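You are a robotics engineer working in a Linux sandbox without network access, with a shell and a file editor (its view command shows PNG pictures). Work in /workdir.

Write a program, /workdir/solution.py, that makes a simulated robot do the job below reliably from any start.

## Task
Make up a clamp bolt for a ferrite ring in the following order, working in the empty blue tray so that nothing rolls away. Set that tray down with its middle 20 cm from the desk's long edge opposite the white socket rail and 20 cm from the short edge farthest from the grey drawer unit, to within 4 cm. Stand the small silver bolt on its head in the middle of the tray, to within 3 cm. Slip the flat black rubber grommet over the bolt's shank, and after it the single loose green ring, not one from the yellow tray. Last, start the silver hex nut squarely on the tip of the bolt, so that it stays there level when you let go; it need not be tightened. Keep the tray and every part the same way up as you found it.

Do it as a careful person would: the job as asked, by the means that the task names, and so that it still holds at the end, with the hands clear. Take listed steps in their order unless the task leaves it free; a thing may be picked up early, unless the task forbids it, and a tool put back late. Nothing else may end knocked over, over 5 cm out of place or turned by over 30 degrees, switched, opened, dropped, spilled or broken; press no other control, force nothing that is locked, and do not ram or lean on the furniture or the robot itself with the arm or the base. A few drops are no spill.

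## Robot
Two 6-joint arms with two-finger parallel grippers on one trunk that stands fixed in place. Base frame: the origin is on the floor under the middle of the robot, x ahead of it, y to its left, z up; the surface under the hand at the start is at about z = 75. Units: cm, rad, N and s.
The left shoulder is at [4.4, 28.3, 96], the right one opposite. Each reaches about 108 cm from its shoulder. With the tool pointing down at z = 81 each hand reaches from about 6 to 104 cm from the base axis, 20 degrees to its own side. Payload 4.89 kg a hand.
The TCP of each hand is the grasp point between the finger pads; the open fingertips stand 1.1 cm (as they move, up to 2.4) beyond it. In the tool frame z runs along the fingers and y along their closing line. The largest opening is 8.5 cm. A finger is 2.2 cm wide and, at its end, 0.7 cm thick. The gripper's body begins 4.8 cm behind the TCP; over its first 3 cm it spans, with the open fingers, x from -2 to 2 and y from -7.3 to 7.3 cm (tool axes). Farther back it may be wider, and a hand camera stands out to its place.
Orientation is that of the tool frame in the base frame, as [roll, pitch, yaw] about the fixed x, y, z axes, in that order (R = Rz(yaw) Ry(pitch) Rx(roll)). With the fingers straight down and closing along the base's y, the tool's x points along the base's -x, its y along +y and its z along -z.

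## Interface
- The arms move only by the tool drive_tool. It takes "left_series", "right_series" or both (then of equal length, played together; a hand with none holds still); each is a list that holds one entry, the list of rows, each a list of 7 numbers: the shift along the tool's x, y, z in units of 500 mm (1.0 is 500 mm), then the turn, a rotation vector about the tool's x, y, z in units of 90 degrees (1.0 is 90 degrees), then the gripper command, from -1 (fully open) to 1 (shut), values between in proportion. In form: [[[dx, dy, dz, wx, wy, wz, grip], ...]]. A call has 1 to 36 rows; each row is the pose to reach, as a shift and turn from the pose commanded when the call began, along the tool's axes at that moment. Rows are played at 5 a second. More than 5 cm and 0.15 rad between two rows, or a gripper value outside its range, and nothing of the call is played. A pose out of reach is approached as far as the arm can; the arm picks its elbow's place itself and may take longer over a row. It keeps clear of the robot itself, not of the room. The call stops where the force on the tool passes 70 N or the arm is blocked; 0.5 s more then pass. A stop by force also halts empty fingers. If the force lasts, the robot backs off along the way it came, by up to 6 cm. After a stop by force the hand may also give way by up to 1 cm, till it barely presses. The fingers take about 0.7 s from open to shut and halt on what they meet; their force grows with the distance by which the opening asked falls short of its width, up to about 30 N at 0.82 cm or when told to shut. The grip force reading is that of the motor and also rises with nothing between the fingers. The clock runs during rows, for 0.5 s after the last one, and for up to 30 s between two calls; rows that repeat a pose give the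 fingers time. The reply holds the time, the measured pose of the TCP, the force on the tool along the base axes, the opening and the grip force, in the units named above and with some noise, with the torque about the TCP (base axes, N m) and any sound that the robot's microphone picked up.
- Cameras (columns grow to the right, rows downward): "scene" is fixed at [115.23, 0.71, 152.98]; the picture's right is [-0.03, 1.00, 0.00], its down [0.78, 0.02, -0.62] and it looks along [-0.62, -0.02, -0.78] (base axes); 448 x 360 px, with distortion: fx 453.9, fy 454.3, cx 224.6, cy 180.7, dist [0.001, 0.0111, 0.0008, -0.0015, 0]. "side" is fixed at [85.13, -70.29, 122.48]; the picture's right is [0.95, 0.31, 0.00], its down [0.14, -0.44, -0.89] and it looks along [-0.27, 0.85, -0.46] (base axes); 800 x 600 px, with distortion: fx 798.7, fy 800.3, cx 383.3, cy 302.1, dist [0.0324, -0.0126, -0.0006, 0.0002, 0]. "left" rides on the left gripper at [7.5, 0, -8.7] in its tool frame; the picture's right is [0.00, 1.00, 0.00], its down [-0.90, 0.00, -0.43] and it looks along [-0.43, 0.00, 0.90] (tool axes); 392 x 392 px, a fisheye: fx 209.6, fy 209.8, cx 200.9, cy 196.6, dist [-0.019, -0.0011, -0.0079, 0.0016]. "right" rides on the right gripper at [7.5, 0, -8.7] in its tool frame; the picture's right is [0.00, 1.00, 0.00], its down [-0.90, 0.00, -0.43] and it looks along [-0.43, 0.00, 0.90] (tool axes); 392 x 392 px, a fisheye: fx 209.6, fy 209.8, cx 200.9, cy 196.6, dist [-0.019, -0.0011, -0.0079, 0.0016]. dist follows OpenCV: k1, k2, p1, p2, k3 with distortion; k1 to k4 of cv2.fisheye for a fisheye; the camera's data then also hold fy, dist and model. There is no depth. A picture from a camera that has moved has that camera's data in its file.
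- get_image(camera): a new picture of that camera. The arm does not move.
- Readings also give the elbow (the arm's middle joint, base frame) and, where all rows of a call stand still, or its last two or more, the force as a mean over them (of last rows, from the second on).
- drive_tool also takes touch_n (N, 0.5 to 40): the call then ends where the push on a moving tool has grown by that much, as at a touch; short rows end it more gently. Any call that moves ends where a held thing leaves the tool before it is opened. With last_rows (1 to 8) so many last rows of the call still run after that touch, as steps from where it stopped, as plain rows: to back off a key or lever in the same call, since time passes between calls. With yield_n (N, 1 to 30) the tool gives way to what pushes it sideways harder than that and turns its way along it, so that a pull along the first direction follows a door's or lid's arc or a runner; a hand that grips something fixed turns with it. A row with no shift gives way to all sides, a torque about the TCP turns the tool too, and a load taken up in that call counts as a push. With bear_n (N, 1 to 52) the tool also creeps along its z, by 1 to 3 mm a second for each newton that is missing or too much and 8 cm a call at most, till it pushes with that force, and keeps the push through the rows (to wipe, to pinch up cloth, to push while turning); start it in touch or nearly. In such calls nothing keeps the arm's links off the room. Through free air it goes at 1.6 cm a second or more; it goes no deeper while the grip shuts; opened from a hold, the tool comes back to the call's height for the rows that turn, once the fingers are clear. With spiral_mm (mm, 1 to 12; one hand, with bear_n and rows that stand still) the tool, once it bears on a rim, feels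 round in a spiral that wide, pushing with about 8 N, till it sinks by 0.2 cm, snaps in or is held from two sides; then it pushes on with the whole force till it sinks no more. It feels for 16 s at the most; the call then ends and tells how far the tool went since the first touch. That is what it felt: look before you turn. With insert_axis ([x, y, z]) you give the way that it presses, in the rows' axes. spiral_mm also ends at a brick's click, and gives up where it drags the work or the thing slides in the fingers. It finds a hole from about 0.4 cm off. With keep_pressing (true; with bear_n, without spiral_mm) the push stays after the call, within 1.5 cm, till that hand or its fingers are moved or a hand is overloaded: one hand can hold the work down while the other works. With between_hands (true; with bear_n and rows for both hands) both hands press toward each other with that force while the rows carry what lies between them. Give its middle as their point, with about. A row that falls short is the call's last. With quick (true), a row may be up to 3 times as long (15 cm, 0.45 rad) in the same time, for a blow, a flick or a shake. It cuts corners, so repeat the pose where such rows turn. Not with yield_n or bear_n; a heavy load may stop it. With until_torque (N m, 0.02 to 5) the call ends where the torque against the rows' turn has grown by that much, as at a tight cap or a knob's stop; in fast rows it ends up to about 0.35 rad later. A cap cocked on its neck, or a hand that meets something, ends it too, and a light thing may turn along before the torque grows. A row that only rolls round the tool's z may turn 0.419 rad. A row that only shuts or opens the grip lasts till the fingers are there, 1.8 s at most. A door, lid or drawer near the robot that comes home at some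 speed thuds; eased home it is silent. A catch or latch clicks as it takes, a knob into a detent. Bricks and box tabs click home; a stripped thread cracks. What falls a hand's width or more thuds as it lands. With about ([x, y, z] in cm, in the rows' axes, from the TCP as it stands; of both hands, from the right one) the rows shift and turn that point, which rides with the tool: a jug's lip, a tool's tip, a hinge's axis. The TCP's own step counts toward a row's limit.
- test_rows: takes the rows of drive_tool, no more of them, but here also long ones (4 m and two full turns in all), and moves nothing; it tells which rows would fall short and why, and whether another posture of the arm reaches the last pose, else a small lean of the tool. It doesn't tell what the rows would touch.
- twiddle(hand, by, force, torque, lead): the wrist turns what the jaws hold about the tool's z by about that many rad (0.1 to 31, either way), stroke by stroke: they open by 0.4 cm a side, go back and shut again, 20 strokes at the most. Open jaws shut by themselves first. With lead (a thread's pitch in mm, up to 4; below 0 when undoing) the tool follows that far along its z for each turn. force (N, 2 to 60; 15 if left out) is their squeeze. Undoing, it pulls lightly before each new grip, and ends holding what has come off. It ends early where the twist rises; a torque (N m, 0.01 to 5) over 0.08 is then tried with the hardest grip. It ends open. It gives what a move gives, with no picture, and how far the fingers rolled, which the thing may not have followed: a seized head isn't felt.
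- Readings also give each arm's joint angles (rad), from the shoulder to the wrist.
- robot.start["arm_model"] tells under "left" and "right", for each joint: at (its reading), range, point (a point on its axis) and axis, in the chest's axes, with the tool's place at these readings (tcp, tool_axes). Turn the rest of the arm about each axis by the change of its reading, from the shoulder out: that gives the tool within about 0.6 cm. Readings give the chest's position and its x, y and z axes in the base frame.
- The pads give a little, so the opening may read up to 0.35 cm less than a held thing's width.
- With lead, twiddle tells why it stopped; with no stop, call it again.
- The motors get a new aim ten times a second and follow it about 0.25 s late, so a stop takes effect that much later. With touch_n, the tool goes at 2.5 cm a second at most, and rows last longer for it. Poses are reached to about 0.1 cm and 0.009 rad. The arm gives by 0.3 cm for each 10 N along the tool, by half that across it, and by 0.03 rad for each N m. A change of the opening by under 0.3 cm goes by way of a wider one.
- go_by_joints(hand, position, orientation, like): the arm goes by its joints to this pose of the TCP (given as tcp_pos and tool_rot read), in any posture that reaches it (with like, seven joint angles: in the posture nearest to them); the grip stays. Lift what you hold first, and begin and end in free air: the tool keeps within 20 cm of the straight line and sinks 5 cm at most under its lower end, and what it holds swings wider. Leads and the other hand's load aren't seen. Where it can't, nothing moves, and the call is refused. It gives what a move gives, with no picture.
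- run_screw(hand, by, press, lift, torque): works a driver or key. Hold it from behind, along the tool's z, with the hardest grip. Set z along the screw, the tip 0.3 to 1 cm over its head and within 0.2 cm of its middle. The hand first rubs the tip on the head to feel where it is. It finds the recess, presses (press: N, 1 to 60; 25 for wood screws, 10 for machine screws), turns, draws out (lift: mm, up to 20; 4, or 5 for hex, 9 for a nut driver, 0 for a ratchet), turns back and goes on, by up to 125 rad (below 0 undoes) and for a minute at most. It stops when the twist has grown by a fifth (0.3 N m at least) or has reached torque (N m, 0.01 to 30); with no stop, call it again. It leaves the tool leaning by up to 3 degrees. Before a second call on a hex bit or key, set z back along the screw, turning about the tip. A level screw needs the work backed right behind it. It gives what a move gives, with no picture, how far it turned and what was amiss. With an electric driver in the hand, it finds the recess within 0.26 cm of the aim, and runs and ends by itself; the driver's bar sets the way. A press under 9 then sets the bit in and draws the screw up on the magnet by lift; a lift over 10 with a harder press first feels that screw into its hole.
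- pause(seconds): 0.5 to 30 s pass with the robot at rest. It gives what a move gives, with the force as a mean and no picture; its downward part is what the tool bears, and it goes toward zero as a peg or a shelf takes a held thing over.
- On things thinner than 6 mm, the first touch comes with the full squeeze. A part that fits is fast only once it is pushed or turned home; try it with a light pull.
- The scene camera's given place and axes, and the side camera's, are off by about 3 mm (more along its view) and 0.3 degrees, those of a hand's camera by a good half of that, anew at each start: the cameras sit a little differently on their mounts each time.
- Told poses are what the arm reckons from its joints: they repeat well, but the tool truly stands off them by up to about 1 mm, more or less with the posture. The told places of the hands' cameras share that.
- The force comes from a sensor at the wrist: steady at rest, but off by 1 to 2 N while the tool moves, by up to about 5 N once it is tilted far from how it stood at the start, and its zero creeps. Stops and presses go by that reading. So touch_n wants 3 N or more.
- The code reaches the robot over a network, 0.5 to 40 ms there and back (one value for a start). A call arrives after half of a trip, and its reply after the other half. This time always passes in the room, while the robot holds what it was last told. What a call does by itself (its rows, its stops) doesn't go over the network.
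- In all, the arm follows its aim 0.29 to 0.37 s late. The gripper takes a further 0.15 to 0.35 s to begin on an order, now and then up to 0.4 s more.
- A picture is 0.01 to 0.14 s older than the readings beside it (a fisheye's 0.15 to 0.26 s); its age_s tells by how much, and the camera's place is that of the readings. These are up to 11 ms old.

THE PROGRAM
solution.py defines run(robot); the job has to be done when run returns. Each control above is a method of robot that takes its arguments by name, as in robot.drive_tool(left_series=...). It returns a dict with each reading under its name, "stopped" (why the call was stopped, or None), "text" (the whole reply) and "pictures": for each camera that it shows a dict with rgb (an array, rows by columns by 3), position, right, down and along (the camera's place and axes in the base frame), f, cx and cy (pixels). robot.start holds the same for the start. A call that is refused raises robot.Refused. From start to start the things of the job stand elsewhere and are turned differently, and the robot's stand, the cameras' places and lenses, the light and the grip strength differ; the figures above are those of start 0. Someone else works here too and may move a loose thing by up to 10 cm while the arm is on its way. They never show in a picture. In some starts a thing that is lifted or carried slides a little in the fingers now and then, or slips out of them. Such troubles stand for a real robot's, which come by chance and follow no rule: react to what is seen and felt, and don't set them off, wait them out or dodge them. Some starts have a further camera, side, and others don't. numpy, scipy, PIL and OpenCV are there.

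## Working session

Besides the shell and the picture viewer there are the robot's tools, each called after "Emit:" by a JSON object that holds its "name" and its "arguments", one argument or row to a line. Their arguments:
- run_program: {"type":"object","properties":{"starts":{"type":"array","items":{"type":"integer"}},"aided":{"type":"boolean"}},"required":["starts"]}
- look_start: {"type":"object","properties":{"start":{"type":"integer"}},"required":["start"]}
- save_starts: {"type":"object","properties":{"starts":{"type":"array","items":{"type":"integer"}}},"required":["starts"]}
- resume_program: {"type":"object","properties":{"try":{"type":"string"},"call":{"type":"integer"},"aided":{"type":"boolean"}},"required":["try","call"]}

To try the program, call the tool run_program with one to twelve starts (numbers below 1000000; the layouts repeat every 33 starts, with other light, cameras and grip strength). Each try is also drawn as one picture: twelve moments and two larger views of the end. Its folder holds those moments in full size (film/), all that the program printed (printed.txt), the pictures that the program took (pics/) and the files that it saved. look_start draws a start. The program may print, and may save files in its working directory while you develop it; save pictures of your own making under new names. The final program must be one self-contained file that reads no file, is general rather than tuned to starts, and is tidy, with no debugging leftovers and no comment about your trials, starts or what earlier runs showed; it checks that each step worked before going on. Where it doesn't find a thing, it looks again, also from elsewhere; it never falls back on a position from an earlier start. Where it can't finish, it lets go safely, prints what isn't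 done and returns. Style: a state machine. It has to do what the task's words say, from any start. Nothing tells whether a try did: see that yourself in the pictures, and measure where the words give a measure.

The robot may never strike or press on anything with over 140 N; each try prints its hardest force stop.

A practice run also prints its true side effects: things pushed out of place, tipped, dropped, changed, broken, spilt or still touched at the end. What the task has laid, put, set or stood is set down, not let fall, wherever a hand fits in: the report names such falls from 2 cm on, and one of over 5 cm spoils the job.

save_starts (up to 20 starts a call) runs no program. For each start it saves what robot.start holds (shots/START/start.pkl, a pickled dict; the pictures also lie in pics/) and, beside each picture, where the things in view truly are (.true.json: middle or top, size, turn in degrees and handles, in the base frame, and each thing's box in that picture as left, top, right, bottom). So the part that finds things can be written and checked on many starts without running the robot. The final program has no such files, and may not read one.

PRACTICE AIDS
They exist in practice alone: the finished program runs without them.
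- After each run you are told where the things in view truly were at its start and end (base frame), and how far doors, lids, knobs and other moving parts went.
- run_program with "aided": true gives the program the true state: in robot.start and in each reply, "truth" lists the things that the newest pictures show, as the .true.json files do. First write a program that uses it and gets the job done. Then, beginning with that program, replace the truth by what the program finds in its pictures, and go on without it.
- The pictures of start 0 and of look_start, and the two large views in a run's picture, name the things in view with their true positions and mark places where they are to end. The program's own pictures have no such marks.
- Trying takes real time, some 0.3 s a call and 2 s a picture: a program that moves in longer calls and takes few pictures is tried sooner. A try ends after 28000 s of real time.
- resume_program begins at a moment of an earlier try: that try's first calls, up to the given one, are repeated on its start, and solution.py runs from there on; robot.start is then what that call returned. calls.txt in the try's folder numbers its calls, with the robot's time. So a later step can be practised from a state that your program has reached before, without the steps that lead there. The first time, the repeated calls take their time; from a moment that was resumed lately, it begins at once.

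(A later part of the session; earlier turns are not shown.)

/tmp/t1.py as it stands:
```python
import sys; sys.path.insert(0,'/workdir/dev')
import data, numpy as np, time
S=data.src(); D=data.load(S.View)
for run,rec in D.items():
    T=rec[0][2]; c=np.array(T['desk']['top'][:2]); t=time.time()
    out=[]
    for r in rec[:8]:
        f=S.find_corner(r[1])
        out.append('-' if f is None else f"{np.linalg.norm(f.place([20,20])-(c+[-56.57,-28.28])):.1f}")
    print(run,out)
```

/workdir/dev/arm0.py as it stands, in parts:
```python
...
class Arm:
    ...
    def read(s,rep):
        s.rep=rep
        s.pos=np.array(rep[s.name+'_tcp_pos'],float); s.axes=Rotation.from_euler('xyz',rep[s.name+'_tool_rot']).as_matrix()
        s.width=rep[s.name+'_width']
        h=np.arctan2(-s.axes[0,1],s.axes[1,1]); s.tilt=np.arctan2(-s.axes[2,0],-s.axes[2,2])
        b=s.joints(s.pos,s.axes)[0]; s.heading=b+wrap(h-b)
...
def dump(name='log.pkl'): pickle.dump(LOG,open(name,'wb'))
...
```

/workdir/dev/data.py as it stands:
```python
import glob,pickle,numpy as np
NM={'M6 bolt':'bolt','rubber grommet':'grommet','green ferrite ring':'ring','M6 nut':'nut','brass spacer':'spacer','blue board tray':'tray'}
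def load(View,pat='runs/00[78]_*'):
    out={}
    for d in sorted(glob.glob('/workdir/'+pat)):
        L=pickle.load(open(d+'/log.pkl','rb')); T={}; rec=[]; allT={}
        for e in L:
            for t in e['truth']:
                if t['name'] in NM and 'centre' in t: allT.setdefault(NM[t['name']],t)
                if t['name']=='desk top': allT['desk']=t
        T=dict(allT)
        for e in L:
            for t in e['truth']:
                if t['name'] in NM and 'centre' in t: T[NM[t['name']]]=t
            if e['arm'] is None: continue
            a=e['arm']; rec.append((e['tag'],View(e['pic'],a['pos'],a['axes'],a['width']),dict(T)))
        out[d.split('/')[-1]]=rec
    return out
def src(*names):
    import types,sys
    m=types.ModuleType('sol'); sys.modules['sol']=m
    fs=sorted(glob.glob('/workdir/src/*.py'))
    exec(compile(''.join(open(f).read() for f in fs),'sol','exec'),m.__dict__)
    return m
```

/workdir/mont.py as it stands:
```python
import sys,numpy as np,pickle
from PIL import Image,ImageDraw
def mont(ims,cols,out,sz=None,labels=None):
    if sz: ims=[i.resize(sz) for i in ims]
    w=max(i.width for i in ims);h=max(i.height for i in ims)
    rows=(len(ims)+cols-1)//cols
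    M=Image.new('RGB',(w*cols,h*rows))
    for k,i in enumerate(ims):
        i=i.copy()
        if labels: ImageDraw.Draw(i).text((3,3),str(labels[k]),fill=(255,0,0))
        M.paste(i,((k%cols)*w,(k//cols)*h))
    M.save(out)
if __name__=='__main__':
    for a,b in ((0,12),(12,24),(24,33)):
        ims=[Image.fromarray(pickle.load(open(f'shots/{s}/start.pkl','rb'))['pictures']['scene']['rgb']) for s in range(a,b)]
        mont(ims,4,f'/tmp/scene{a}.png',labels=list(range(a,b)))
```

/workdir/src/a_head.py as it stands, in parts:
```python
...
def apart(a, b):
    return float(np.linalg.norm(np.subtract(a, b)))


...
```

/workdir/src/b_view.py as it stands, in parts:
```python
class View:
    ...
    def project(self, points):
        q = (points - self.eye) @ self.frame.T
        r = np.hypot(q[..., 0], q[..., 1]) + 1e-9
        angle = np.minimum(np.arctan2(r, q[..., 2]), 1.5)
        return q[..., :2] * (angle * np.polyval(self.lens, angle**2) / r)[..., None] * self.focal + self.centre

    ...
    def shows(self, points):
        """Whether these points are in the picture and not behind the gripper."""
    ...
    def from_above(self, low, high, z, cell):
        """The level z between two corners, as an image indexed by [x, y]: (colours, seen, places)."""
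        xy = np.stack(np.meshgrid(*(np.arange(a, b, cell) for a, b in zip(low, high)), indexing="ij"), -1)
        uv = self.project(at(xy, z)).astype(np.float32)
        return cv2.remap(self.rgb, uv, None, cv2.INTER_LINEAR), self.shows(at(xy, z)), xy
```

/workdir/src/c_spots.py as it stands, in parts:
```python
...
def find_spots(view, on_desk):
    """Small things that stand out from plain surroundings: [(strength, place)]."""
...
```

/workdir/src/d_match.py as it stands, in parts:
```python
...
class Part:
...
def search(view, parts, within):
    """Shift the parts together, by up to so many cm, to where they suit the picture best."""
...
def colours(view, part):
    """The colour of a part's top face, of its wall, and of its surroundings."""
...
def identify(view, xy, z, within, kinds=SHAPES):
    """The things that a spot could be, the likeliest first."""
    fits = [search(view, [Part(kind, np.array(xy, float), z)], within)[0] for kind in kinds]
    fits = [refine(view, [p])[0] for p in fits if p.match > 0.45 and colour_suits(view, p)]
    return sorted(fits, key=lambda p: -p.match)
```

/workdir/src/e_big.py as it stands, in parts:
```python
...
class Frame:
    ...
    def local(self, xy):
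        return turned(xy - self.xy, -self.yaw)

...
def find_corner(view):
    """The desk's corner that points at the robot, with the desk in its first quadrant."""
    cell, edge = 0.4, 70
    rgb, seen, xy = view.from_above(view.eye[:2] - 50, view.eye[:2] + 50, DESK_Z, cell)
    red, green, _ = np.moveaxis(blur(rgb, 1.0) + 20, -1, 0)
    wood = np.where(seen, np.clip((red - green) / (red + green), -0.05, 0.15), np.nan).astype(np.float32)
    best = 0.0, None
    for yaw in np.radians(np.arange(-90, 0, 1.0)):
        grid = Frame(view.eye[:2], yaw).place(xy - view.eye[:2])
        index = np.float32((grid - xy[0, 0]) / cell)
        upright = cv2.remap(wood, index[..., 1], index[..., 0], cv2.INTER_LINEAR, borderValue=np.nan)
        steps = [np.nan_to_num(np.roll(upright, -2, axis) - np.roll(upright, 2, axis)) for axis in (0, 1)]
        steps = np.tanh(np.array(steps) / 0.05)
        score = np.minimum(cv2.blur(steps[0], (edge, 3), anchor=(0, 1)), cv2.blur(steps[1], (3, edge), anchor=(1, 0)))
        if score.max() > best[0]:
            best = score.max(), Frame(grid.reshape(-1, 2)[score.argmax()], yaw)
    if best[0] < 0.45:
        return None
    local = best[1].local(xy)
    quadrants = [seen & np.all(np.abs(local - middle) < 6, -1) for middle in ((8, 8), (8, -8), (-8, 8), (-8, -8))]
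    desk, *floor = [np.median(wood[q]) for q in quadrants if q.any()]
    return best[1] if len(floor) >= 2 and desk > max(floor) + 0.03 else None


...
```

```bash
cd /workdir; python - <<'EOF'
s=open('src/e_big.py').read()
s=s.replace("    if best[0] < 0.45:\n","    if best[0] < 0.45 or best[1].local(np.zeros(2)).max() > 0:\n")
open('src/e_big.py','w').write(s)
EOF
python /tmp/t1.py | tail -14 | cut -c1-90
cat > /tmp/t2.py <<'EOF'
import sys; sys.path.insert(0,'/workdir/dev')
import data, numpy as np, time, pickle
S=data.src(); D=data.load(S.View)
out={}
for run,rec in D.items():
    f=S.find_corner(rec[0][1])
    on=lambda xy: np.all((f.local(xy)>1.5)&(f.local(xy)<[78.5,158]),-1)
    res=[]
    for tag,v,T in rec:
        if tag!='survey': continue
        r=[]
        for s,xy in S.find_spots(v,on):
            ps=S.identify(v,xy,75.,0.5)
            r.append((s,xy,[(p.kind,p.xy,p.match,S.colours(v,p)) for p in ps]))
        res.append(r)
    out[run]=res
pickle.dump(out,open('/tmp/ids.pkl','wb'))
EOF
time OMP_NUM_THREADS=1 python /tmp/t2.py
python - <<'EOF'
import pickle,numpy as np
L=pickle.load(open('/workdir/runs/008_start30/log.pkl','rb'))
T={}
for e in L:
    for t in e['truth']: T.setdefault(t['name'],t)
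c=np.array(T['desk top']['top'][:2])+[-84.85,-28.28]
for n,t in T.items():
    if 'size' not in t: continue
    p=np.array(t.get('centre',t.get('top'))); d=p[:2]-c
    print(n,p,'u,v',np.round([(d[0]+d[1])*.7071,(d[0]-d[1])*.7071]),t['size'])
EOF
```

```text
007_start17 ['0.6', '-', '-', '-', '-', '-', '-', '-']
007_start26 ['0.2', '-', '-', '-', '-', '-', '-', '-']
008_start30 ['0.2', '-', '-', '62.1', '-', '-', '-', '-']
008_start34 ['0.1', '-', '-', '64.4', '-', '-', '-', '-']
008_start35 ['0.1', '-', '-', '-', '-', '61.1', '62.3', '63.1']
008_start37 ['0.4', '-', '-', '-', '-', '-', '-', '-']
008_start38 ['0.6', '13.7', '33.6', '61.8', '-', '-', '-', '31.9']
008_start39 ['0.7', '-', '-', '64.5', '-', '-', '-', '-']
008_start42 ['0.2', '-', '-', '-', '-', '-', '-', '-']
008_start52 ['0.5', '-', '-', '62.5', '-', '-', '-', '-']
008_start56 ['0.5', '-', '-', '-', '-', '65.7', '-', '-']
008_start58 ['0.7', '-', '-', '64.7', '-', '-', '-', '-']
008_start60 ['0.6', '-', '-', '63.0', '-', '-', '35.0', '-']
008_start64 ['0.2', '-', '-', '62.7', '-', '67.5', '-', '-']
blue board tray [88.8 26.7 76.1] u,v [62. 14.] [15.0, 11.0, 2.2]
desk top [120.2  21.2  75. ] u,v [80. 40.] [154.0, 76.0]
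M6 bolt [82.  13.9 76. ] u,v [48. 18.] [1.1, 1.0, 2.0]
rubber grommet [80.2  3.3 75.2] u,v [39. 24.] [1.6, 1.6, 0.5]
green ferrite ring [94.8 -6.6 75.5] u,v [42. 42.] [2.3, 2.3, 1.0]
M6 nut [ 76.4 -32.2  75.2] u,v [11. 47.] [1.1, 1.0, 0.5]
green plug [ 83.6 -35.4  75.3] u,v [14. 54.] [0.8, 0.6, 1.1]
gate transformer board [ 83.8 -44.4  76.4] u,v [ 8. 61.] [4.2, 4.1, 2.8]
blue plug [ 83.3 -48.8  76. ] u,v [ 4. 63.] [0.8, 0.6, 1.1]
driver dust cap [ 88.3 -37.3  75.8] u,v [16. 59.] [0.9, 0.9, 1.1]
driver board [ 90.9 -35.   76. ] u,v [20. 59.] [4.9, 4.8, 2.1]
brass spacer [84.4 -9.  75.5] u,v [33. 36.] [0.9, 0.8, 1.0]
4A gate lead plug [ 95.1 -31.7  75.3] u,v [25. 60.] [0.8, 0.6, 1.1]
3A gate lead plug [ 96.4 -32.3  75.3] u,v [25. 61.] [0.8, 0.6, 1.1]
supply lead plug [98.   3.2 75.3] u,v [52. 37.] [0.8, 0.6, 1.1]
2A gate lead plug [ 98.  -31.1  75.3] u,v [27. 61.] [0.8, 0.6, 1.1]
audio jack plug [100.  -32.2  76. ] u,v [28. 63.] [0.9, 0.9, 3.8]
red plug [105.6 -22.5  75.3] u,v [39. 61.] [0.8, 0.6, 1.1]
pliers [117.4  33.7  75.8] u,v [87. 29.] [17.3, 4.0, 1.6]
cross screwdriver [125.5  20.2  76.5] u,v [83. 44.] [20.4, 3.4, 3.1]
bench supply [123.2  -0.2  81.5] u,v [67. 57.] [11.0, 16.5, 13.0]
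yellow plug [ 83.4 -48.9  75.3] u,v [ 4. 64.] [0.8, 0.6, 1.1]
real	1m30.836s
user	1m29.021s
sys	0m1.312s
```

```bash
cd /workdir; sed -i 's/ or best\[1\].local(np.zeros(2)).max() > 0:/:/' src/e_big.py
cat > /tmp/t3.py <<'EOF'
import sys; sys.path.insert(0,'/workdir/dev')
import data, numpy as np, time, pickle
S=data.src(); D=data.load(S.View); I=pickle.load(open('/tmp/ids.pkl','rb'))
def woody(c): return c[0]>1.03*c[1]
for run,rec in D.items():
    views=[r[1] for r in rec if r[0]=='survey']; Ts=[r[2] for r in rec if r[0]=='survey']
    line=[]
    for kind in ('bolt','grommet','ring','nut'):
        hits=[(i,s,p[1],p[2],ps[0][2]) for i,r in enumerate(I[run]) for s,xy,ps in r for p in ps if p[0]==kind]
        sc=[]
        for i,s,xy,m,best in hits:
            tot=0;wt=0.
            for j,v in enumerate(views):
                P=S.at(xy,75.5); d=S.apart(P,v.eye)
                if not v.shows(P) or S.apart(xy,v.eye[:2])>1.1*(v.eye[2]-75)+4: continue
                w=(25/d)**3
                near=[h for h in hits if h[0]==j and S.apart(h[2],xy)<0.8]
                val=max([ (h[3]-(2*(h[4]-h[3]) if kind!='ring' else 0))*min(1,0.5+h[1]/8) for h in near],default=0)
                tot+=w*val; wt+=w
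            sc.append((tot/(wt+0.15),xy))
        sc.sort(key=lambda a:-a[0]); uniq=[]
        for s,xy in sc:
            if all(S.apart(xy,u[1])>1.0 for u in uniq): uniq.append((s,xy))
        tr=[np.array(T[kind]['centre'][:2]) for T in Ts if kind in T]
        ok=[min(S.apart(xy,t) for t in tr)<1 for s,xy in uniq]
        rank=ok.index(True) if True in ok else None
        fal=[(s,xy) for (s,xy),o in zip(uniq,ok) if not o]
        line.append(f"{kind} r{rank} {uniq[rank][0] if rank is not None else 0:.2f} f{fal[0][0] if fal else 0:.2f}{np.round(fal[0][1]).astype(int).tolist() if fal else ''}")
    print(run[4:],' | '.join(line))
EOF
python /tmp/t3.py
```

```text
start17 bolt r0 0.70 f0.64[96, -34] | grommet r0 0.57 f0.20[90, 1] | ring r0 0.85 f0.00 | nut r0 0.76 f0.49[104, -33]
start26 bolt r0 0.81 f0.64[87, -37] | grommet r0 0.76 f0.42[100, -45] | ring r0 0.87 f0.00 | nut r0 0.73 f0.61[106, -28]
start30 bolt r2 0.57 f0.71[90, -34] | grommet r0 0.83 f0.25[84, -44] | ring r0 0.66 f0.00 | nut r0 0.84 f0.59[91, -45]
start34 bolt r0 0.66 f0.62[90, -34] | grommet r0 0.53 f0.27[101, -44] | ring r0 0.43 f0.00 | nut r2 0.36 f0.51[84, -44]
start35 bolt r0 0.78 f0.63[92, -41] | grommet r0 0.75 f0.00 | ring rNone 0.00 f0.00 | nut r0 0.86 f0.57[100, -36]
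start37 bolt r0 0.82 f0.73[97, -34] | grommet r0 0.65 f0.34[86, 6] | ring r0 0.80 f0.00 | nut r0 0.78 f0.55[90, -50]
start38 bolt r0 0.81 f0.56[91, -43] | grommet r0 0.61 f0.27[101, -43] | ring r0 0.82 f0.00 | nut r0 0.67 f0.59[84, -43]
start39 bolt r0 0.84 f0.68[87, -32] | grommet r0 0.83 f0.34[89, -24] | ring r0 0.48 f0.00 | nut r0 0.76 f0.63[87, -32]
start42 bolt r4 0.56 f0.73[61, -24] | grommet r0 0.84 f0.06[82, -32] | ring r0 0.84 f0.00 | nut r0 0.87 f0.72[84, -34]
start52 bolt r13 0.20 f0.58[90, -34] | grommet r0 0.54 f0.36[69, -33] | ring r0 0.38 f0.00 | nut r0 0.63 f0.59[110, -25]
start56 bolt r0 0.85 f0.63[82, -38] | grommet r0 0.82 f0.52[111, 31] | ring r0 0.52 f0.00 | nut r0 0.75 f0.62[77, -35]
start58 bolt r7 0.55 f0.77[90, -34] | grommet r0 0.70 f0.00 | ring r0 0.71 f0.00 | nut r0 0.83 f0.50[93, -15]
start60 bolt r0 0.84 f0.63[90, -34] | grommet r0 0.44 f0.30[101, -44] | ring r0 0.84 f0.00 | nut r0 0.78 f0.53[91, -45]
start64 bolt r0 0.75 f0.71[90, -34] | grommet r0 0.29 f0.27[109, -32] | ring r0 0.84 f0.00 | nut r0 0.88 f0.63[91, -46]
```

```bash
cd /workdir; cat > /tmp/t4.py <<'EOF'
import sys; sys.path.insert(0,'/workdir/dev'); sys.path.insert(0,'/workdir')
import data, numpy as np, time, pickle
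from mont import mont
from PIL import Image
S=data.src(); D=data.load(S.View); I=pickle.load(open('/tmp/ids.pkl','rb'))
ims=[];lab=[]
for run,kind in (('008_start35','ring'),('008_start52','bolt'),('008_start52','ring'),('008_start42','bolt'),('008_start42','nut'),('008_start58','bolt'),('008_start64','grommet'),('008_start34','nut'),('008_start34','ring'),('008_start30','bolt')):
    rec=[r for r in D[run] if r[0]=='survey']
    for i,(tag,v,T) in enumerate(rec):
        xy=np.array(T[kind]['centre'][:2]); P=S.at(xy,75.5)
        if not v.shows(P) or S.apart(xy,v.eye[:2])>1.1*(v.eye[2]-75)+4: continue
        u=v.project(P).astype(int); sp=[(s,ps) for s,p,ps in I[run][i] if S.apart(p,xy)<1.5]
        fits={k:S.search(v,[S.Part(k,xy)],0.5)[0] for k in S.SHAPES}
        col=np.round(S.colours(v,fits[kind]),2).tolist()
        print(len(ims),run[4:],kind,i,f"d{S.apart(P,v.eye):.0f}",[round(s,1) for s,_ in sp],[(p[0],round(p[2],2)) for _,ps in sp for p in ps],{k[0]:round(p.match,2) for k,p in fits.items()},col)
        ims.append(Image.fromarray(v.rgb).crop((u[0]-20,u[1]-20,u[0]+20,u[1]+20)).resize((160,160),Image.BICUBIC)); lab.append(f"{len(ims)-1} {kind}")
mont(ims,10,'/tmp/v.png',labels=lab)
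EOF
python /tmp/t4.py
```

```text
0 start35 ring 0 d39 [] [] {'b': 0.78, 'g': 0.87, 'r': 0.86, 'n': 0.84, 's': 0.7} [[0.36000001430511475, 0.5600000023841858, 0.3799999952316284], [0.11999999731779099, 0.1899999976158142, 0.09000000357627869], [0.5400000214576721, 0.46000000834465027, 0.3799999952316284]]
1 start35 ring 1 d29 [] [] {'b': 0.78, 'g': 0.96, 'r': 0.87, 'n': 0.73, 's': 0.81} [[0.33000001311302185, 0.5799999833106995, 0.36000001430511475], [0.2199999988079071, 0.3700000047683716, 0.20000000298023224], [0.41999998688697815, 0.3700000047683716, 0.2800000011920929]]
2 start52 bolt 1 d31 [5.2] [('bolt', 0.92), ('spacer', 0.89)] {'b': 0.87, 'g': 0.65, 'r': 0.44, 'n': 0.71, 's': 0.79} [[0.8399999737739563, 0.8100000023841858, 0.7599999904632568], [0.5699999928474426, 0.5400000214576721, 0.49000000953674316], [0.6100000143051147, 0.5099999904632568, 0.41999998688697815]]
3 start52 bolt 2 d36 [5.4] [('spacer', 0.83)] {'b': 0.75, 'g': 0.4, 'r': 0.35, 'n': 0.61, 's': 0.56} [[0.8100000023841858, 0.7699999809265137, 0.699999988079071], [0.550000011920929, 0.5, 0.4300000071525574], [0.5799999833106995, 0.46000000834465027, 0.3499999940395355]]
4 start52 bolt 3 d29 [6.0] [('spacer', 0.56)] {'b': 0.66, 'g': 0.52, 'r': 0.38, 'n': 0.6, 's': 0.53} [[0.4300000071525574, 0.3799999952316284, 0.3100000023841858], [0.33000001311302185, 0.3100000023841858, 0.25999999046325684], [0.4000000059604645, 0.25, 0.14000000059604645]]
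5 start52 bolt 4 d27 [5.2] [('spacer', 0.68)] {'b': 0.72, 'g': 0.34, 'r': 0.26, 'n': 0.39, 's': 0.52} [[0.7300000190734863, 0.6899999976158142, 0.6299999952316284], [0.47999998927116394, 0.44999998807907104, 0.38999998569488525], [0.5199999809265137, 0.3700000047683716, 0.27000001072883606]]
6 start52 ring 0 d43 [27.2] [('ring', 0.89)] {'b': 0.67, 'g': 0.74, 'r': 0.82, 'n': 0.77, 's': 0.64} [[0.33000001311302185, 0.5, 0.2800000011920929], [0.09000000357627869, 0.15000000596046448, 0.03999999910593033], [0.5299999713897705, 0.38999998569488525, 0.25999999046325684]]
7 start52 ring 1 d30 [13.1] [('nut', 0.84), ('grommet', 0.84)] {'b': 0.67, 'g': 0.82, 'r': 0.74, 'n': 0.83, 's': 0.81} [[0.46000000834465027, 0.6200000047683716, 0.4300000071525574], [0.25, 0.3700000047683716, 0.20000000298023224], [0.5799999833106995, 0.5199999809265137, 0.4399999976158142]]
8 start52 ring 3 d32 [11.4] [('ring', 0.79), ('spacer', 0.63)] {'b': 0.7, 'g': 0.86, 'r': 0.75, 'n': 0.66, 's': 0.57} [[0.25, 0.49000000953674316, 0.23000000417232513], [0.12999999523162842, 0.1899999976158142, 0.05000000074505806], [0.38999998569488525, 0.30000001192092896, 0.1599999964237213]]
9 start42 bolt 1 d31 [5.2] [('bolt', 0.91), ('nut', 0.88)] {'b': 0.9, 'g': 0.76, 'r': 0.49, 'n': 0.82, 's': 0.84} [[0.6100000143051147, 0.5799999833106995, 0.550000011920929], [0.5199999809265137, 0.5099999904632568, 0.47999998927116394], [0.5799999833106995, 0.44999998807907104, 0.3499999940395355]]
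10 start42 bolt 2 d32 [3.2] [('bolt', 0.96), ('nut', 0.86)] {'b': 0.94, 'g': 0.65, 'r': 0.53, 'n': 0.72, 's': 0.73} [[0.9100000262260437, 0.8999999761581421, 0.8799999952316284], [0.6800000071525574, 0.6800000071525574, 0.6700000166893005], [0.7599999904632568, 0.699999988079071, 0.6499999761581421]]
11 start42 bolt 3 d31 [7.1] [('bolt', 0.95)] {'b': 0.93, 'g': 0.72, 'r': 0.54, 'n': 0.83, 's': 0.89} [[0.44999998807907104, 0.4099999964237213, 0.36000001430511475], [0.4699999988079071, 0.4399999976158142, 0.4099999964237213], [0.46000000834465027, 0.3199999928474426, 0.23000000417232513]]
12 start42 bolt 4 d26 [] [] {'b': 0.73, 'g': 0.38, 'r': 0.19, 'n': 0.58, 's': 0.6} [[0.5199999809265137, 0.5, 0.47999998927116394], [0.4699999988079071, 0.44999998807907104, 0.4300000071525574], [0.5099999904632568, 0.4000000059604645, 0.3199999928474426]]
13 start42 bolt 6 d40 [4.7] [('bolt', 0.85), ('nut', 0.85)] {'b': 0.81, 'g': 0.66, 'r': 0.48, 'n': 0.75, 's': 0.71} [[0.6800000071525574, 0.6399999856948853, 0.6100000143051147], [0.6299999952316284, 0.6000000238418579, 0.5699999928474426], [0.7200000286102295, 0.5899999737739563, 0.47999998927116394]]
14 start42 nut 0 d35 [5.0] [('nut', 0.97), ('bolt', 0.88)] {'b': 0.86, 'g': 0.83, 'r': 0.75, 'n': 0.94, 's': 0.82} [[0.9399999976158142, 0.9300000071525574, 0.9100000262260437], [0.6499999761581421, 0.5799999833106995, 0.5400000214576721], [0.7900000214576721, 0.699999988079071, 0.6399999856948853]]
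15 start42 nut 1 d28 [5.7] [('nut', 0.95), ('bolt', 0.93)] {'b': 0.92, 'g': 0.66, 'r': 0.64, 'n': 0.94, 's': 0.9} [[0.5699999928474426, 0.5400000214576721, 0.5099999904632568], [0.5400000214576721, 0.49000000953674316, 0.44999998807907104], [0.49000000953674316, 0.36000001430511475, 0.27000001072883606]]
16 start42 nut 2 d36 [4.7] [('nut', 0.98), ('bolt', 0.9)] {'b': 0.87, 'g': 0.81, 'r': 0.72, 'n': 0.93, 's': 0.82} [[0.7300000190734863, 0.699999988079071, 0.6800000071525574], [0.49000000953674316, 0.4300000071525574, 0.3799999952316284], [0.5799999833106995, 0.4699999988079071, 0.3700000047683716]]
17 start58 bolt 0 d39 [8.3] [('bolt', 0.97), ('nut', 0.91)] {'b': 0.95, 'g': 0.7, 'r': 0.51, 'n': 0.73, 's': 0.85} [[0.5699999928474426, 0.5199999809265137, 0.49000000953674316], [0.6100000143051147, 0.5899999737739563, 0.5600000023841858], [0.5, 0.3499999940395355, 0.25]]
18 start58 bolt 1 d42 [8.6] [('bolt', 0.96), ('nut', 0.88)] {'b': 0.96, 'g': 0.71, 'r': 0.57, 'n': 0.8, 's': 0.85} [[0.46000000834465027, 0.4000000059604645, 0.3499999940395355], [0.6000000238418579, 0.5699999928474426, 0.550000011920929], [0.46000000834465027, 0.3199999928474426, 0.23000000417232513]]
19 start58 bolt 2 d29 [9.0] [] {'b': 0.82, 'g': 0.71, 'r': 0.52, 'n': 0.79, 's': 0.76} [[0.4099999964237213, 0.3499999940395355, 0.30000001192092896], [0.38999998569488525, 0.3700000047683716, 0.3400000035762787], [0.4300000071525574, 0.28999999165534973, 0.20999999344348907]]
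20 start58 bolt 6 d29 [9.2] [('bolt', 0.75), ('nut', 0.69)] {'b': 0.75, 'g': 0.56, 'r': 0.39, 'n': 0.69, 's': 0.67} [[0.5299999713897705, 0.41999998688697815, 0.3400000035762787], [0.5199999809265137, 0.44999998807907104, 0.38999998569488525], [0.5299999713897705, 0.3499999940395355, 0.23999999463558197]]
21 start58 bolt 7 d35 [7.6] [('bolt', 0.85), ('nut', 0.57)] {'b': 0.66, 'g': 0.44, 'r': 0.43, 'n': 0.47, 's': 0.53} [[0.7200000286102295, 0.6899999976158142, 0.6499999761581421], [0.5899999737739563, 0.5600000023841858, 0.5199999809265137], [0.5600000023841858, 0.41999998688697815, 0.3199999928474426]]
22 start64 grommet 2 d31 [15.3] [('spacer', 0.82)] {'b': 0.72, 'g': 0.82, 'r': 0.84, 'n': 0.78, 's': 0.8} [[0.20000000298023224, 0.14000000059604645, 0.10999999940395355], [0.20999999344348907, 0.12999999523162842, 0.09000000357627869], [0.5, 0.3199999928474426, 0.20999999344348907]]
23 start64 grommet 3 d45 [7.7] [] {'b': 0.81, 'g': 0.88, 'r': 0.81, 'n': 0.67, 's': 0.61} [[0.20000000298023224, 0.14000000059604645, 0.10000000149011612], [0.1899999976158142, 0.11999999731779099, 0.07999999821186066], [0.5299999713897705, 0.38999998569488525, 0.30000001192092896]]
24 start64 grommet 4 d32 [20.4] [('grommet', 0.93), ('spacer', 0.77)] {'b': 0.7, 'g': 0.87, 'r': 0.8, 'n': 0.67, 's': 0.64} [[0.1599999964237213, 0.12999999523162842, 0.10999999940395355], [0.14000000059604645, 0.09000000357627869, 0.05999999865889549], [0.5099999904632568, 0.3799999952316284, 0.3100000023841858]]
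25 start64 grommet 5 d33 [] [] {'b': 0.8, 'g': 0.86, 'r': 0.86, 'n': 0.8, 's': 0.72} [[0.2199999988079071, 0.1599999964237213, 0.11999999731779099], [0.2199999988079071, 0.14000000059604645, 0.09000000357627869], [0.5400000214576721, 0.3799999952316284, 0.25999999046325684]]
26 start64 grommet 6 d26 [13.5] [('spacer', 0.88)] {'b': 0.84, 'g': 0.73, 'r': 0.81, 'n': 0.85, 's': 0.82} [[0.2199999988079071, 0.1599999964237213, 0.11999999731779099], [0.3100000023841858, 0.20999999344348907, 0.14000000059604645], [0.5, 0.33000001311302185, 0.2199999988079071]]
27 start64 grommet 7 d33 [15.0] [('grommet', 0.96), ('spacer', 0.88)] {'b': 0.74, 'g': 0.94, 'r': 0.8, 'n': 0.9, 's': 0.78} [[0.30000001192092896, 0.25999999046325684, 0.20999999344348907], [0.4300000071525574, 0.36000001430511475, 0.3100000023841858], [0.7300000190734863, 0.6299999952316284, 0.5400000214576721]]
28 start34 nut 0 d30 [3.3] [('nut', 0.88), ('bolt', 0.85)] {'b': 0.83, 'g': 0.59, 'r': 0.55, 'n': 0.85, 's': 0.76} [[0.9700000286102295, 0.9399999976158142, 0.9100000262260437], [0.7799999713897705, 0.7300000190734863, 0.699999988079071], [0.7599999904632568, 0.6499999761581421, 0.6000000238418579]]
29 start34 nut 1 d31 [6.7] [('spacer', 0.69)] {'b': 0.43, 'g': 0.36, 'r': 0.32, 'n': 0.65, 's': 0.6} [[0.33000001311302185, 0.27000001072883606, 0.23000000417232513], [0.25, 0.17000000178813934, 0.12999999523162842], [0.36000001430511475, 0.20999999344348907, 0.12999999523162842]]
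30 start34 ring 2 d34 [22.8] [('ring', 0.93), ('grommet', 0.91), ('nut', 0.85)] {'b': 0.77, 'g': 0.87, 'r': 0.84, 'n': 0.71, 's': 0.63} [[0.550000011920929, 0.6800000071525574, 0.5099999904632568], [0.12999999523162842, 0.17000000178813934, 0.09000000357627869], [0.7300000190734863, 0.6200000047683716, 0.5400000214576721]]
31 start34 ring 3 d31 [13.5] [('ring', 0.85)] {'b': 0.72, 'g': 0.92, 'r': 0.81, 'n': 0.64, 's': 0.62} [[0.23999999463558197, 0.44999998807907104, 0.2199999988079071], [0.17000000178813934, 0.20999999344348907, 0.07000000029802322], [0.4099999964237213, 0.2800000011920929, 0.1599999964237213]]
32 start34 ring 4 d24 [10.1] [] {'b': 0.78, 'g': 0.85, 'r': 0.8, 'n': 0.76, 's': 0.69} [[0.41999998688697815, 0.6200000047683716, 0.4000000059604645], [0.23000000417232513, 0.30000001192092896, 0.15000000596046448], [0.5400000214576721, 0.44999998807907104, 0.36000001430511475]]
33 start34 ring 6 d36 [28.6] [('ring', 0.95)] {'b': 0.81, 'g': 0.85, 'r': 0.88, 'n': 0.82, 's': 0.7} [[0.5, 0.6600000262260437, 0.49000000953674316], [0.12999999523162842, 0.20000000298023224, 0.10000000149011612], [0.6700000166893005, 0.5799999833106995, 0.5]]
34 start30 bolt 2 d35 [] [] {'b': 0.93, 'g': 0.74, 'r': 0.53, 'n': 0.82, 's': 0.86} [[0.4000000059604645, 0.3499999940395355, 0.28999999165534973], [0.47999998927116394, 0.46000000834465027, 0.41999998688697815], [0.41999998688697815, 0.2800000011920929, 0.18000000715255737]]
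35 start30 bolt 4 d35 [7.0] [('bolt', 0.92), ('nut', 0.64)] {'b': 0.89, 'g': 0.53, 'r': 0.49, 'n': 0.64, 's': 0.63} [[0.6000000238418579, 0.5799999833106995, 0.5299999713897705], [0.6299999952316284, 0.6200000047683716, 0.5699999928474426], [0.4300000071525574, 0.3100000023841858, 0.2199999988079071]]
36 start30 bolt 5 d29 [5.4] [('spacer', 0.88), ('bolt', 0.85), ('nut', 0.8)] {'b': 0.91, 'g': 0.52, 'r': 0.42, 'n': 0.57, 's': 0.75} [[0.699999988079071, 0.7099999785423279, 0.699999988079071], [0.5099999904632568, 0.5099999904632568, 0.47999998927116394], [0.47999998927116394, 0.4000000059604645, 0.3400000035762787]]
37 start30 bolt 6 d26 [8.3] [('bolt', 0.91), ('nut', 0.87), ('spacer', 0.87)] {'b': 0.9, 'g': 0.85, 'r': 0.55, 'n': 0.88, 's': 0.83} [[0.47999998927116394, 0.47999998927116394, 0.46000000834465027], [0.4300000071525574, 0.4300000071525574, 0.4000000059604645], [0.4399999976158142, 0.3100000023841858, 0.23000000417232513]]
38 start30 bolt 7 d32 [4.5] [('bolt', 0.96), ('nut', 0.76)] {'b': 0.95, 'g': 0.69, 'r': 0.55, 'n': 0.69, 's': 0.72} [[0.9100000262260437, 0.9100000262260437, 0.8999999761581421], [0.6700000166893005, 0.6800000071525574, 0.6700000166893005], [0.5899999737739563, 0.5400000214576721, 0.49000000953674316]]
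```

View /tmp/v.png

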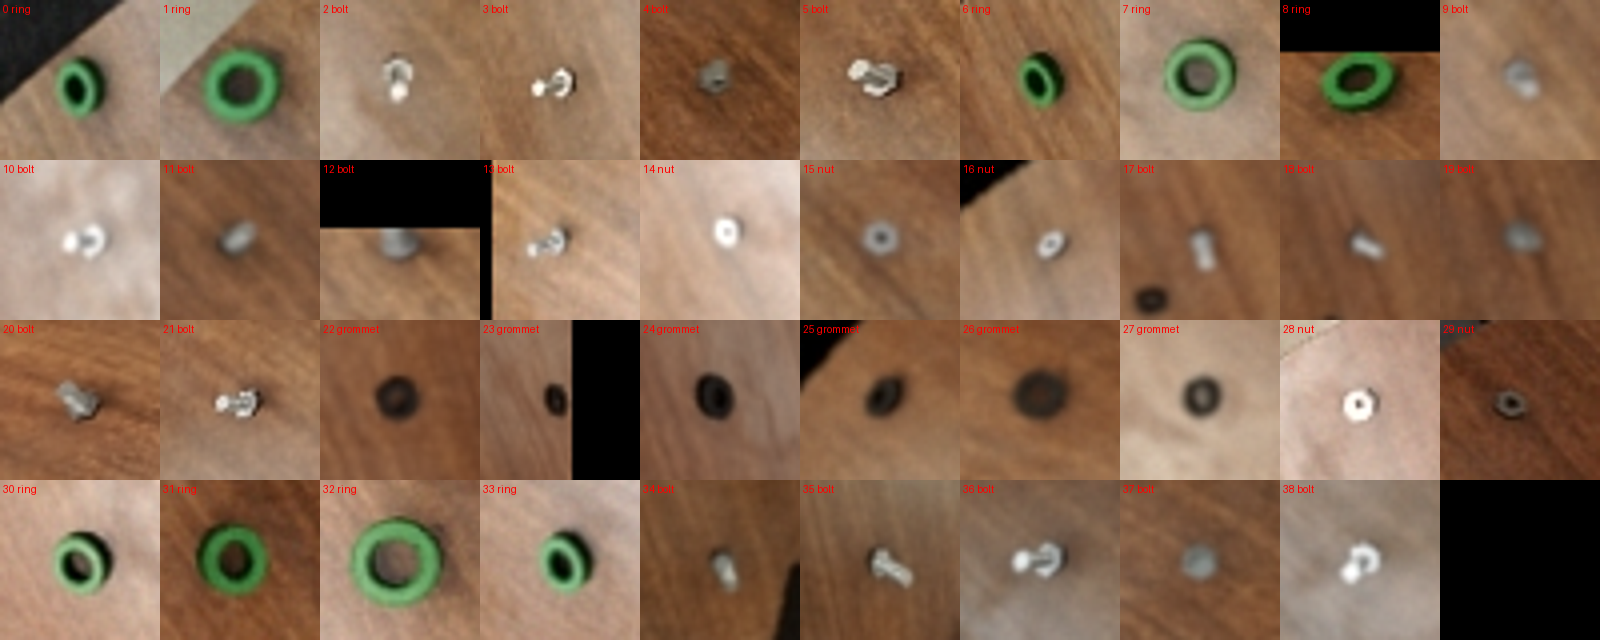

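```bash
cd /workdir; cat > src/c_spots.py <<'EOF'
def blur(image, sigma):
    return cv2.GaussianBlur(np.asarray(image, np.float32), (0, 0), sigma)


@dataclass(frozen=True)
class Spot:
    """Something small that stands out in one picture."""

    xy: np.ndarray
    colour: str
    weight: float  # 1 for a clear spot with nothing around it


def find_spots(view, on_desk):
    """The spots in a picture, and all places in it that are not plain ground."""
    cell, span = 0.15, 1.1 * (view.eye[2] - DESK_Z) + 4
    rgb, seen, xy = view.from_above(view.eye[:2] - span, view.eye[:2] + span, DESK_Z + 0.4, cell)
    desk = seen & on_desk(xy) & (np.linalg.norm(xy - view.eye[:2], axis=-1) < span)
    if desk.sum() < 2000:
        return [], np.zeros((0, 2))
    rgb[~seen] = np.median(rgb[desk], 0)
    colour, ground = blur(rgb, 0.8) + 20, np.float32(cv2.medianBlur(rgb, 31)) + 20
    contrast = np.log(colour / ground)
    usual = contrast[desk]
    for _ in range(3):
        whiten = np.linalg.inv(np.linalg.cholesky(np.cov(usual.T) + 2e-5 * np.eye(3))).T
        usual = usual[((usual @ whiten) ** 2).sum(-1) < 12]
    odd = np.float32(((contrast @ whiten) ** 2).sum(-1) * seen)
    energy = np.sqrt(blur(odd, 0.25 / cell))
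    r = np.hypot(*np.mgrid[-22:23, -22:23]) * cell
    collar = np.float32((r > 2.0) & (r < 3.3))
    seen = cv2.erode(np.uint8(seen), np.ones((7, 7), np.uint8)) > 0
    crowding = cv2.filter2D(np.float32(seen & (energy > 4)), -1, collar) / (cv2.filter2D(np.float32(seen), -1, collar) + 1)
    spots = []
    for i, j in np.argwhere((energy == cv2.dilate(energy, np.uint8(r < 2.0))) & (energy > 3.5) & desk & seen):
        near = np.linalg.norm(xy - xy[i, j], axis=-1) < 2.0
        share = np.maximum(odd[near] - 0.3 * energy[i, j] ** 2, 0)
        share /= share.sum()
        red, green, blue = tint = share @ colour[near]
        if green > 1.06 * max(red, blue):
            name = "green"
        elif tint.mean() < 0.62 * ground[i, j].mean():
            name = "black"
        else:
            name = "silver" if max(red / blue, blue / red) < 1.1 * ground[i, j, 0] / ground[i, j, 2] else "other"
        weight = min(energy[i, j] / 8, 1) * np.exp(-crowding[i, j] / 0.15)
        spots.append(Spot(share @ xy[near], name, float(weight)))
    return spots, xy[desk & seen & (energy > 6)]


EOF
cat > /tmp/t3.py <<'EOF'
import sys; sys.path.insert(0,'/workdir/dev')
import data, numpy as np, time, pickle
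S=data.src(); D=data.load(S.View)
COL={'bolt':'silver','nut':'silver','grommet':'black','ring':'green'}
t0=time.time()
for run,rec in D.items():
    f=S.find_corner(rec[0][1])
    on=lambda xy: np.all((f.local(xy)>0)&(f.local(xy)<[80,160]),-1)
    Ts=[r[2] for r in rec if r[0]=='survey']
    spots=[s for r in rec if r[0]=='survey' for s in S.find_spots(r[1],on)[0]]
    line=[]
    for col in ('silver','black','green'):
        ss=[s for s in spots if s.colour==col]; leads=[]
        while ss:
            sc=[sum(sorted([t.weight for t in ss if S.apart(s.xy,t.xy)<1.3])[-2:])/2 for s in ss]
            b=ss[int(np.argmax(np.array(sc)+[.01*s.weight for s in ss]))]
            name=[f"{k[0].upper()}{S.apart(T[k]['centre'][:2],b.xy):.1f}" for T in Ts for k in ('bolt','nut','grommet','ring','spacer') if k in T and S.apart(T[k]['centre'][:2],b.xy)<1.8]
            leads.append(f"{name[0] if name else np.round(b.xy).astype(int).tolist()}:{max(sc):.2f}")
            ss=[s for s in ss if S.apart(s.xy,b.xy)>2]
        line.append(' '.join(leads[:5 if col=='silver' else 3 if col=='black' else 2]).replace(', ',','))
    print(run[4:],' | '.join(line))
print(time.time()-t0)
EOF
OMP_NUM_THREADS=1 python /tmp/t3.py
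```

```text
start17 N0.3:1.00 [53,-5]:0.50 [67,1]:0.48 [109,-13]:0.47 [59,-23]:0.34 | G0.5:1.00 [80,-45]:0.34 [73,-38]:0.29 | [90,-35]:0.73 R0.3:0.47
start26 B0.3:1.00 S0.2:0.50 [93,32]:0.49 [90,31]:0.48 [81,29]:0.48 | G0.1:1.00 S0.4:0.77 [85,-41]:0.16 | [80,-39]:0.96 R0.3:0.49
start30 N0.2:1.00 B0.2:1.00 [48,-7]:0.55 [92,-21]:0.53 [68,-10]:0.51 | G0.0:1.00 [82,-45]:0.42 S0.4:0.28 | [84,-35]:0.75 R0.2:0.40
start34 B0.3:1.00 N0.1:0.58 [75,24]:0.53 [81,38]:0.53 [96,36]:0.49 | G0.3:1.00 S0.5:0.94 B0.4:0.50 | [84,-36]:0.76 R0.4:0.47
start35 B0.1:1.00 N0.1:1.00 [102,-45]:0.49 [73,6]:0.46 [69,16]:0.45 | G0.1:1.00 [95,18]:0.14 [87,12]:0.10 | [87,-39]:0.69 R0.1:0.18
start37 B0.0:0.96 N0.2:0.82 [53,-5]:0.52 [67,1]:0.48 [76,26]:0.42 | G0.4:1.00 [107,19]:0.40 [102,27]:0.09 | [91,-35]:0.74 R0.4:0.40
start38 B0.1:1.00 N0.1:0.96 [75,23]:0.53 [68,-39]:0.49 [78,18]:0.48 | G0.0:1.00 [68,-40]:0.49 S0.3:0.45 | [84,-35]:0.79 R0.7:0.42
start39 B0.5:1.00 N0.3:0.75 [101,-37]:0.49 [64,4]:0.47 [102,-4]:0.37 | G0.3:1.00 S0.1:0.50 [92,-34]:0.24 | [87,-32]:0.83 R0.5:0.49
start42 B0.2:1.00 N0.3:0.96 [94,36]:0.53 [91,46]:0.49 [58,20]:0.48 | G0.7:1.00 S0.2:0.91 [81,-37]:0.24 | [76,-35]:0.91 R0.3:0.24
start52 B0.1:1.00 N0.4:1.00 [73,32]:0.45 [90,48]:0.36 [87,45]:0.34 | G0.4:1.00 S0.4:0.83 [82,-45]:0.28 | [83,-36]:0.75 R0.4:0.40
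start56 B0.3:0.99 N0.3:0.50 [102,-47]:0.49 [90,36]:0.49 [88,-19]:0.46 | G0.5:1.00 S0.4:1.00 [112,-37]:0.50 | [77,-35]:0.82 R0.3:0.55
start58 B0.2:1.00 N0.1:0.90 [67,25]:0.49 [75,23]:0.49 [61,1]:0.48 | G0.5:1.00 [89,-34]:0.10 [92,-40]:0.07 | [83,-35]:0.78 R0.7:0.61
start60 N0.0:1.00 B0.4:1.00 [75,23]:0.51 [90,47]:0.44 [67,25]:0.38 | S0.1:0.98 G0.7:0.66 [88,-37]:0.23 | [84,-35]:0.75 R0.2:0.43
start64 B0.4:1.00 N0.2:1.00 [74,-31]:0.49 [60,1]:0.48 [73,22]:0.45 | G0.1:1.00 [88,-38]:0.18 [95,27]:0.07 | [84,-36]:0.80 R0.2:0.21
29.36005997657776
```

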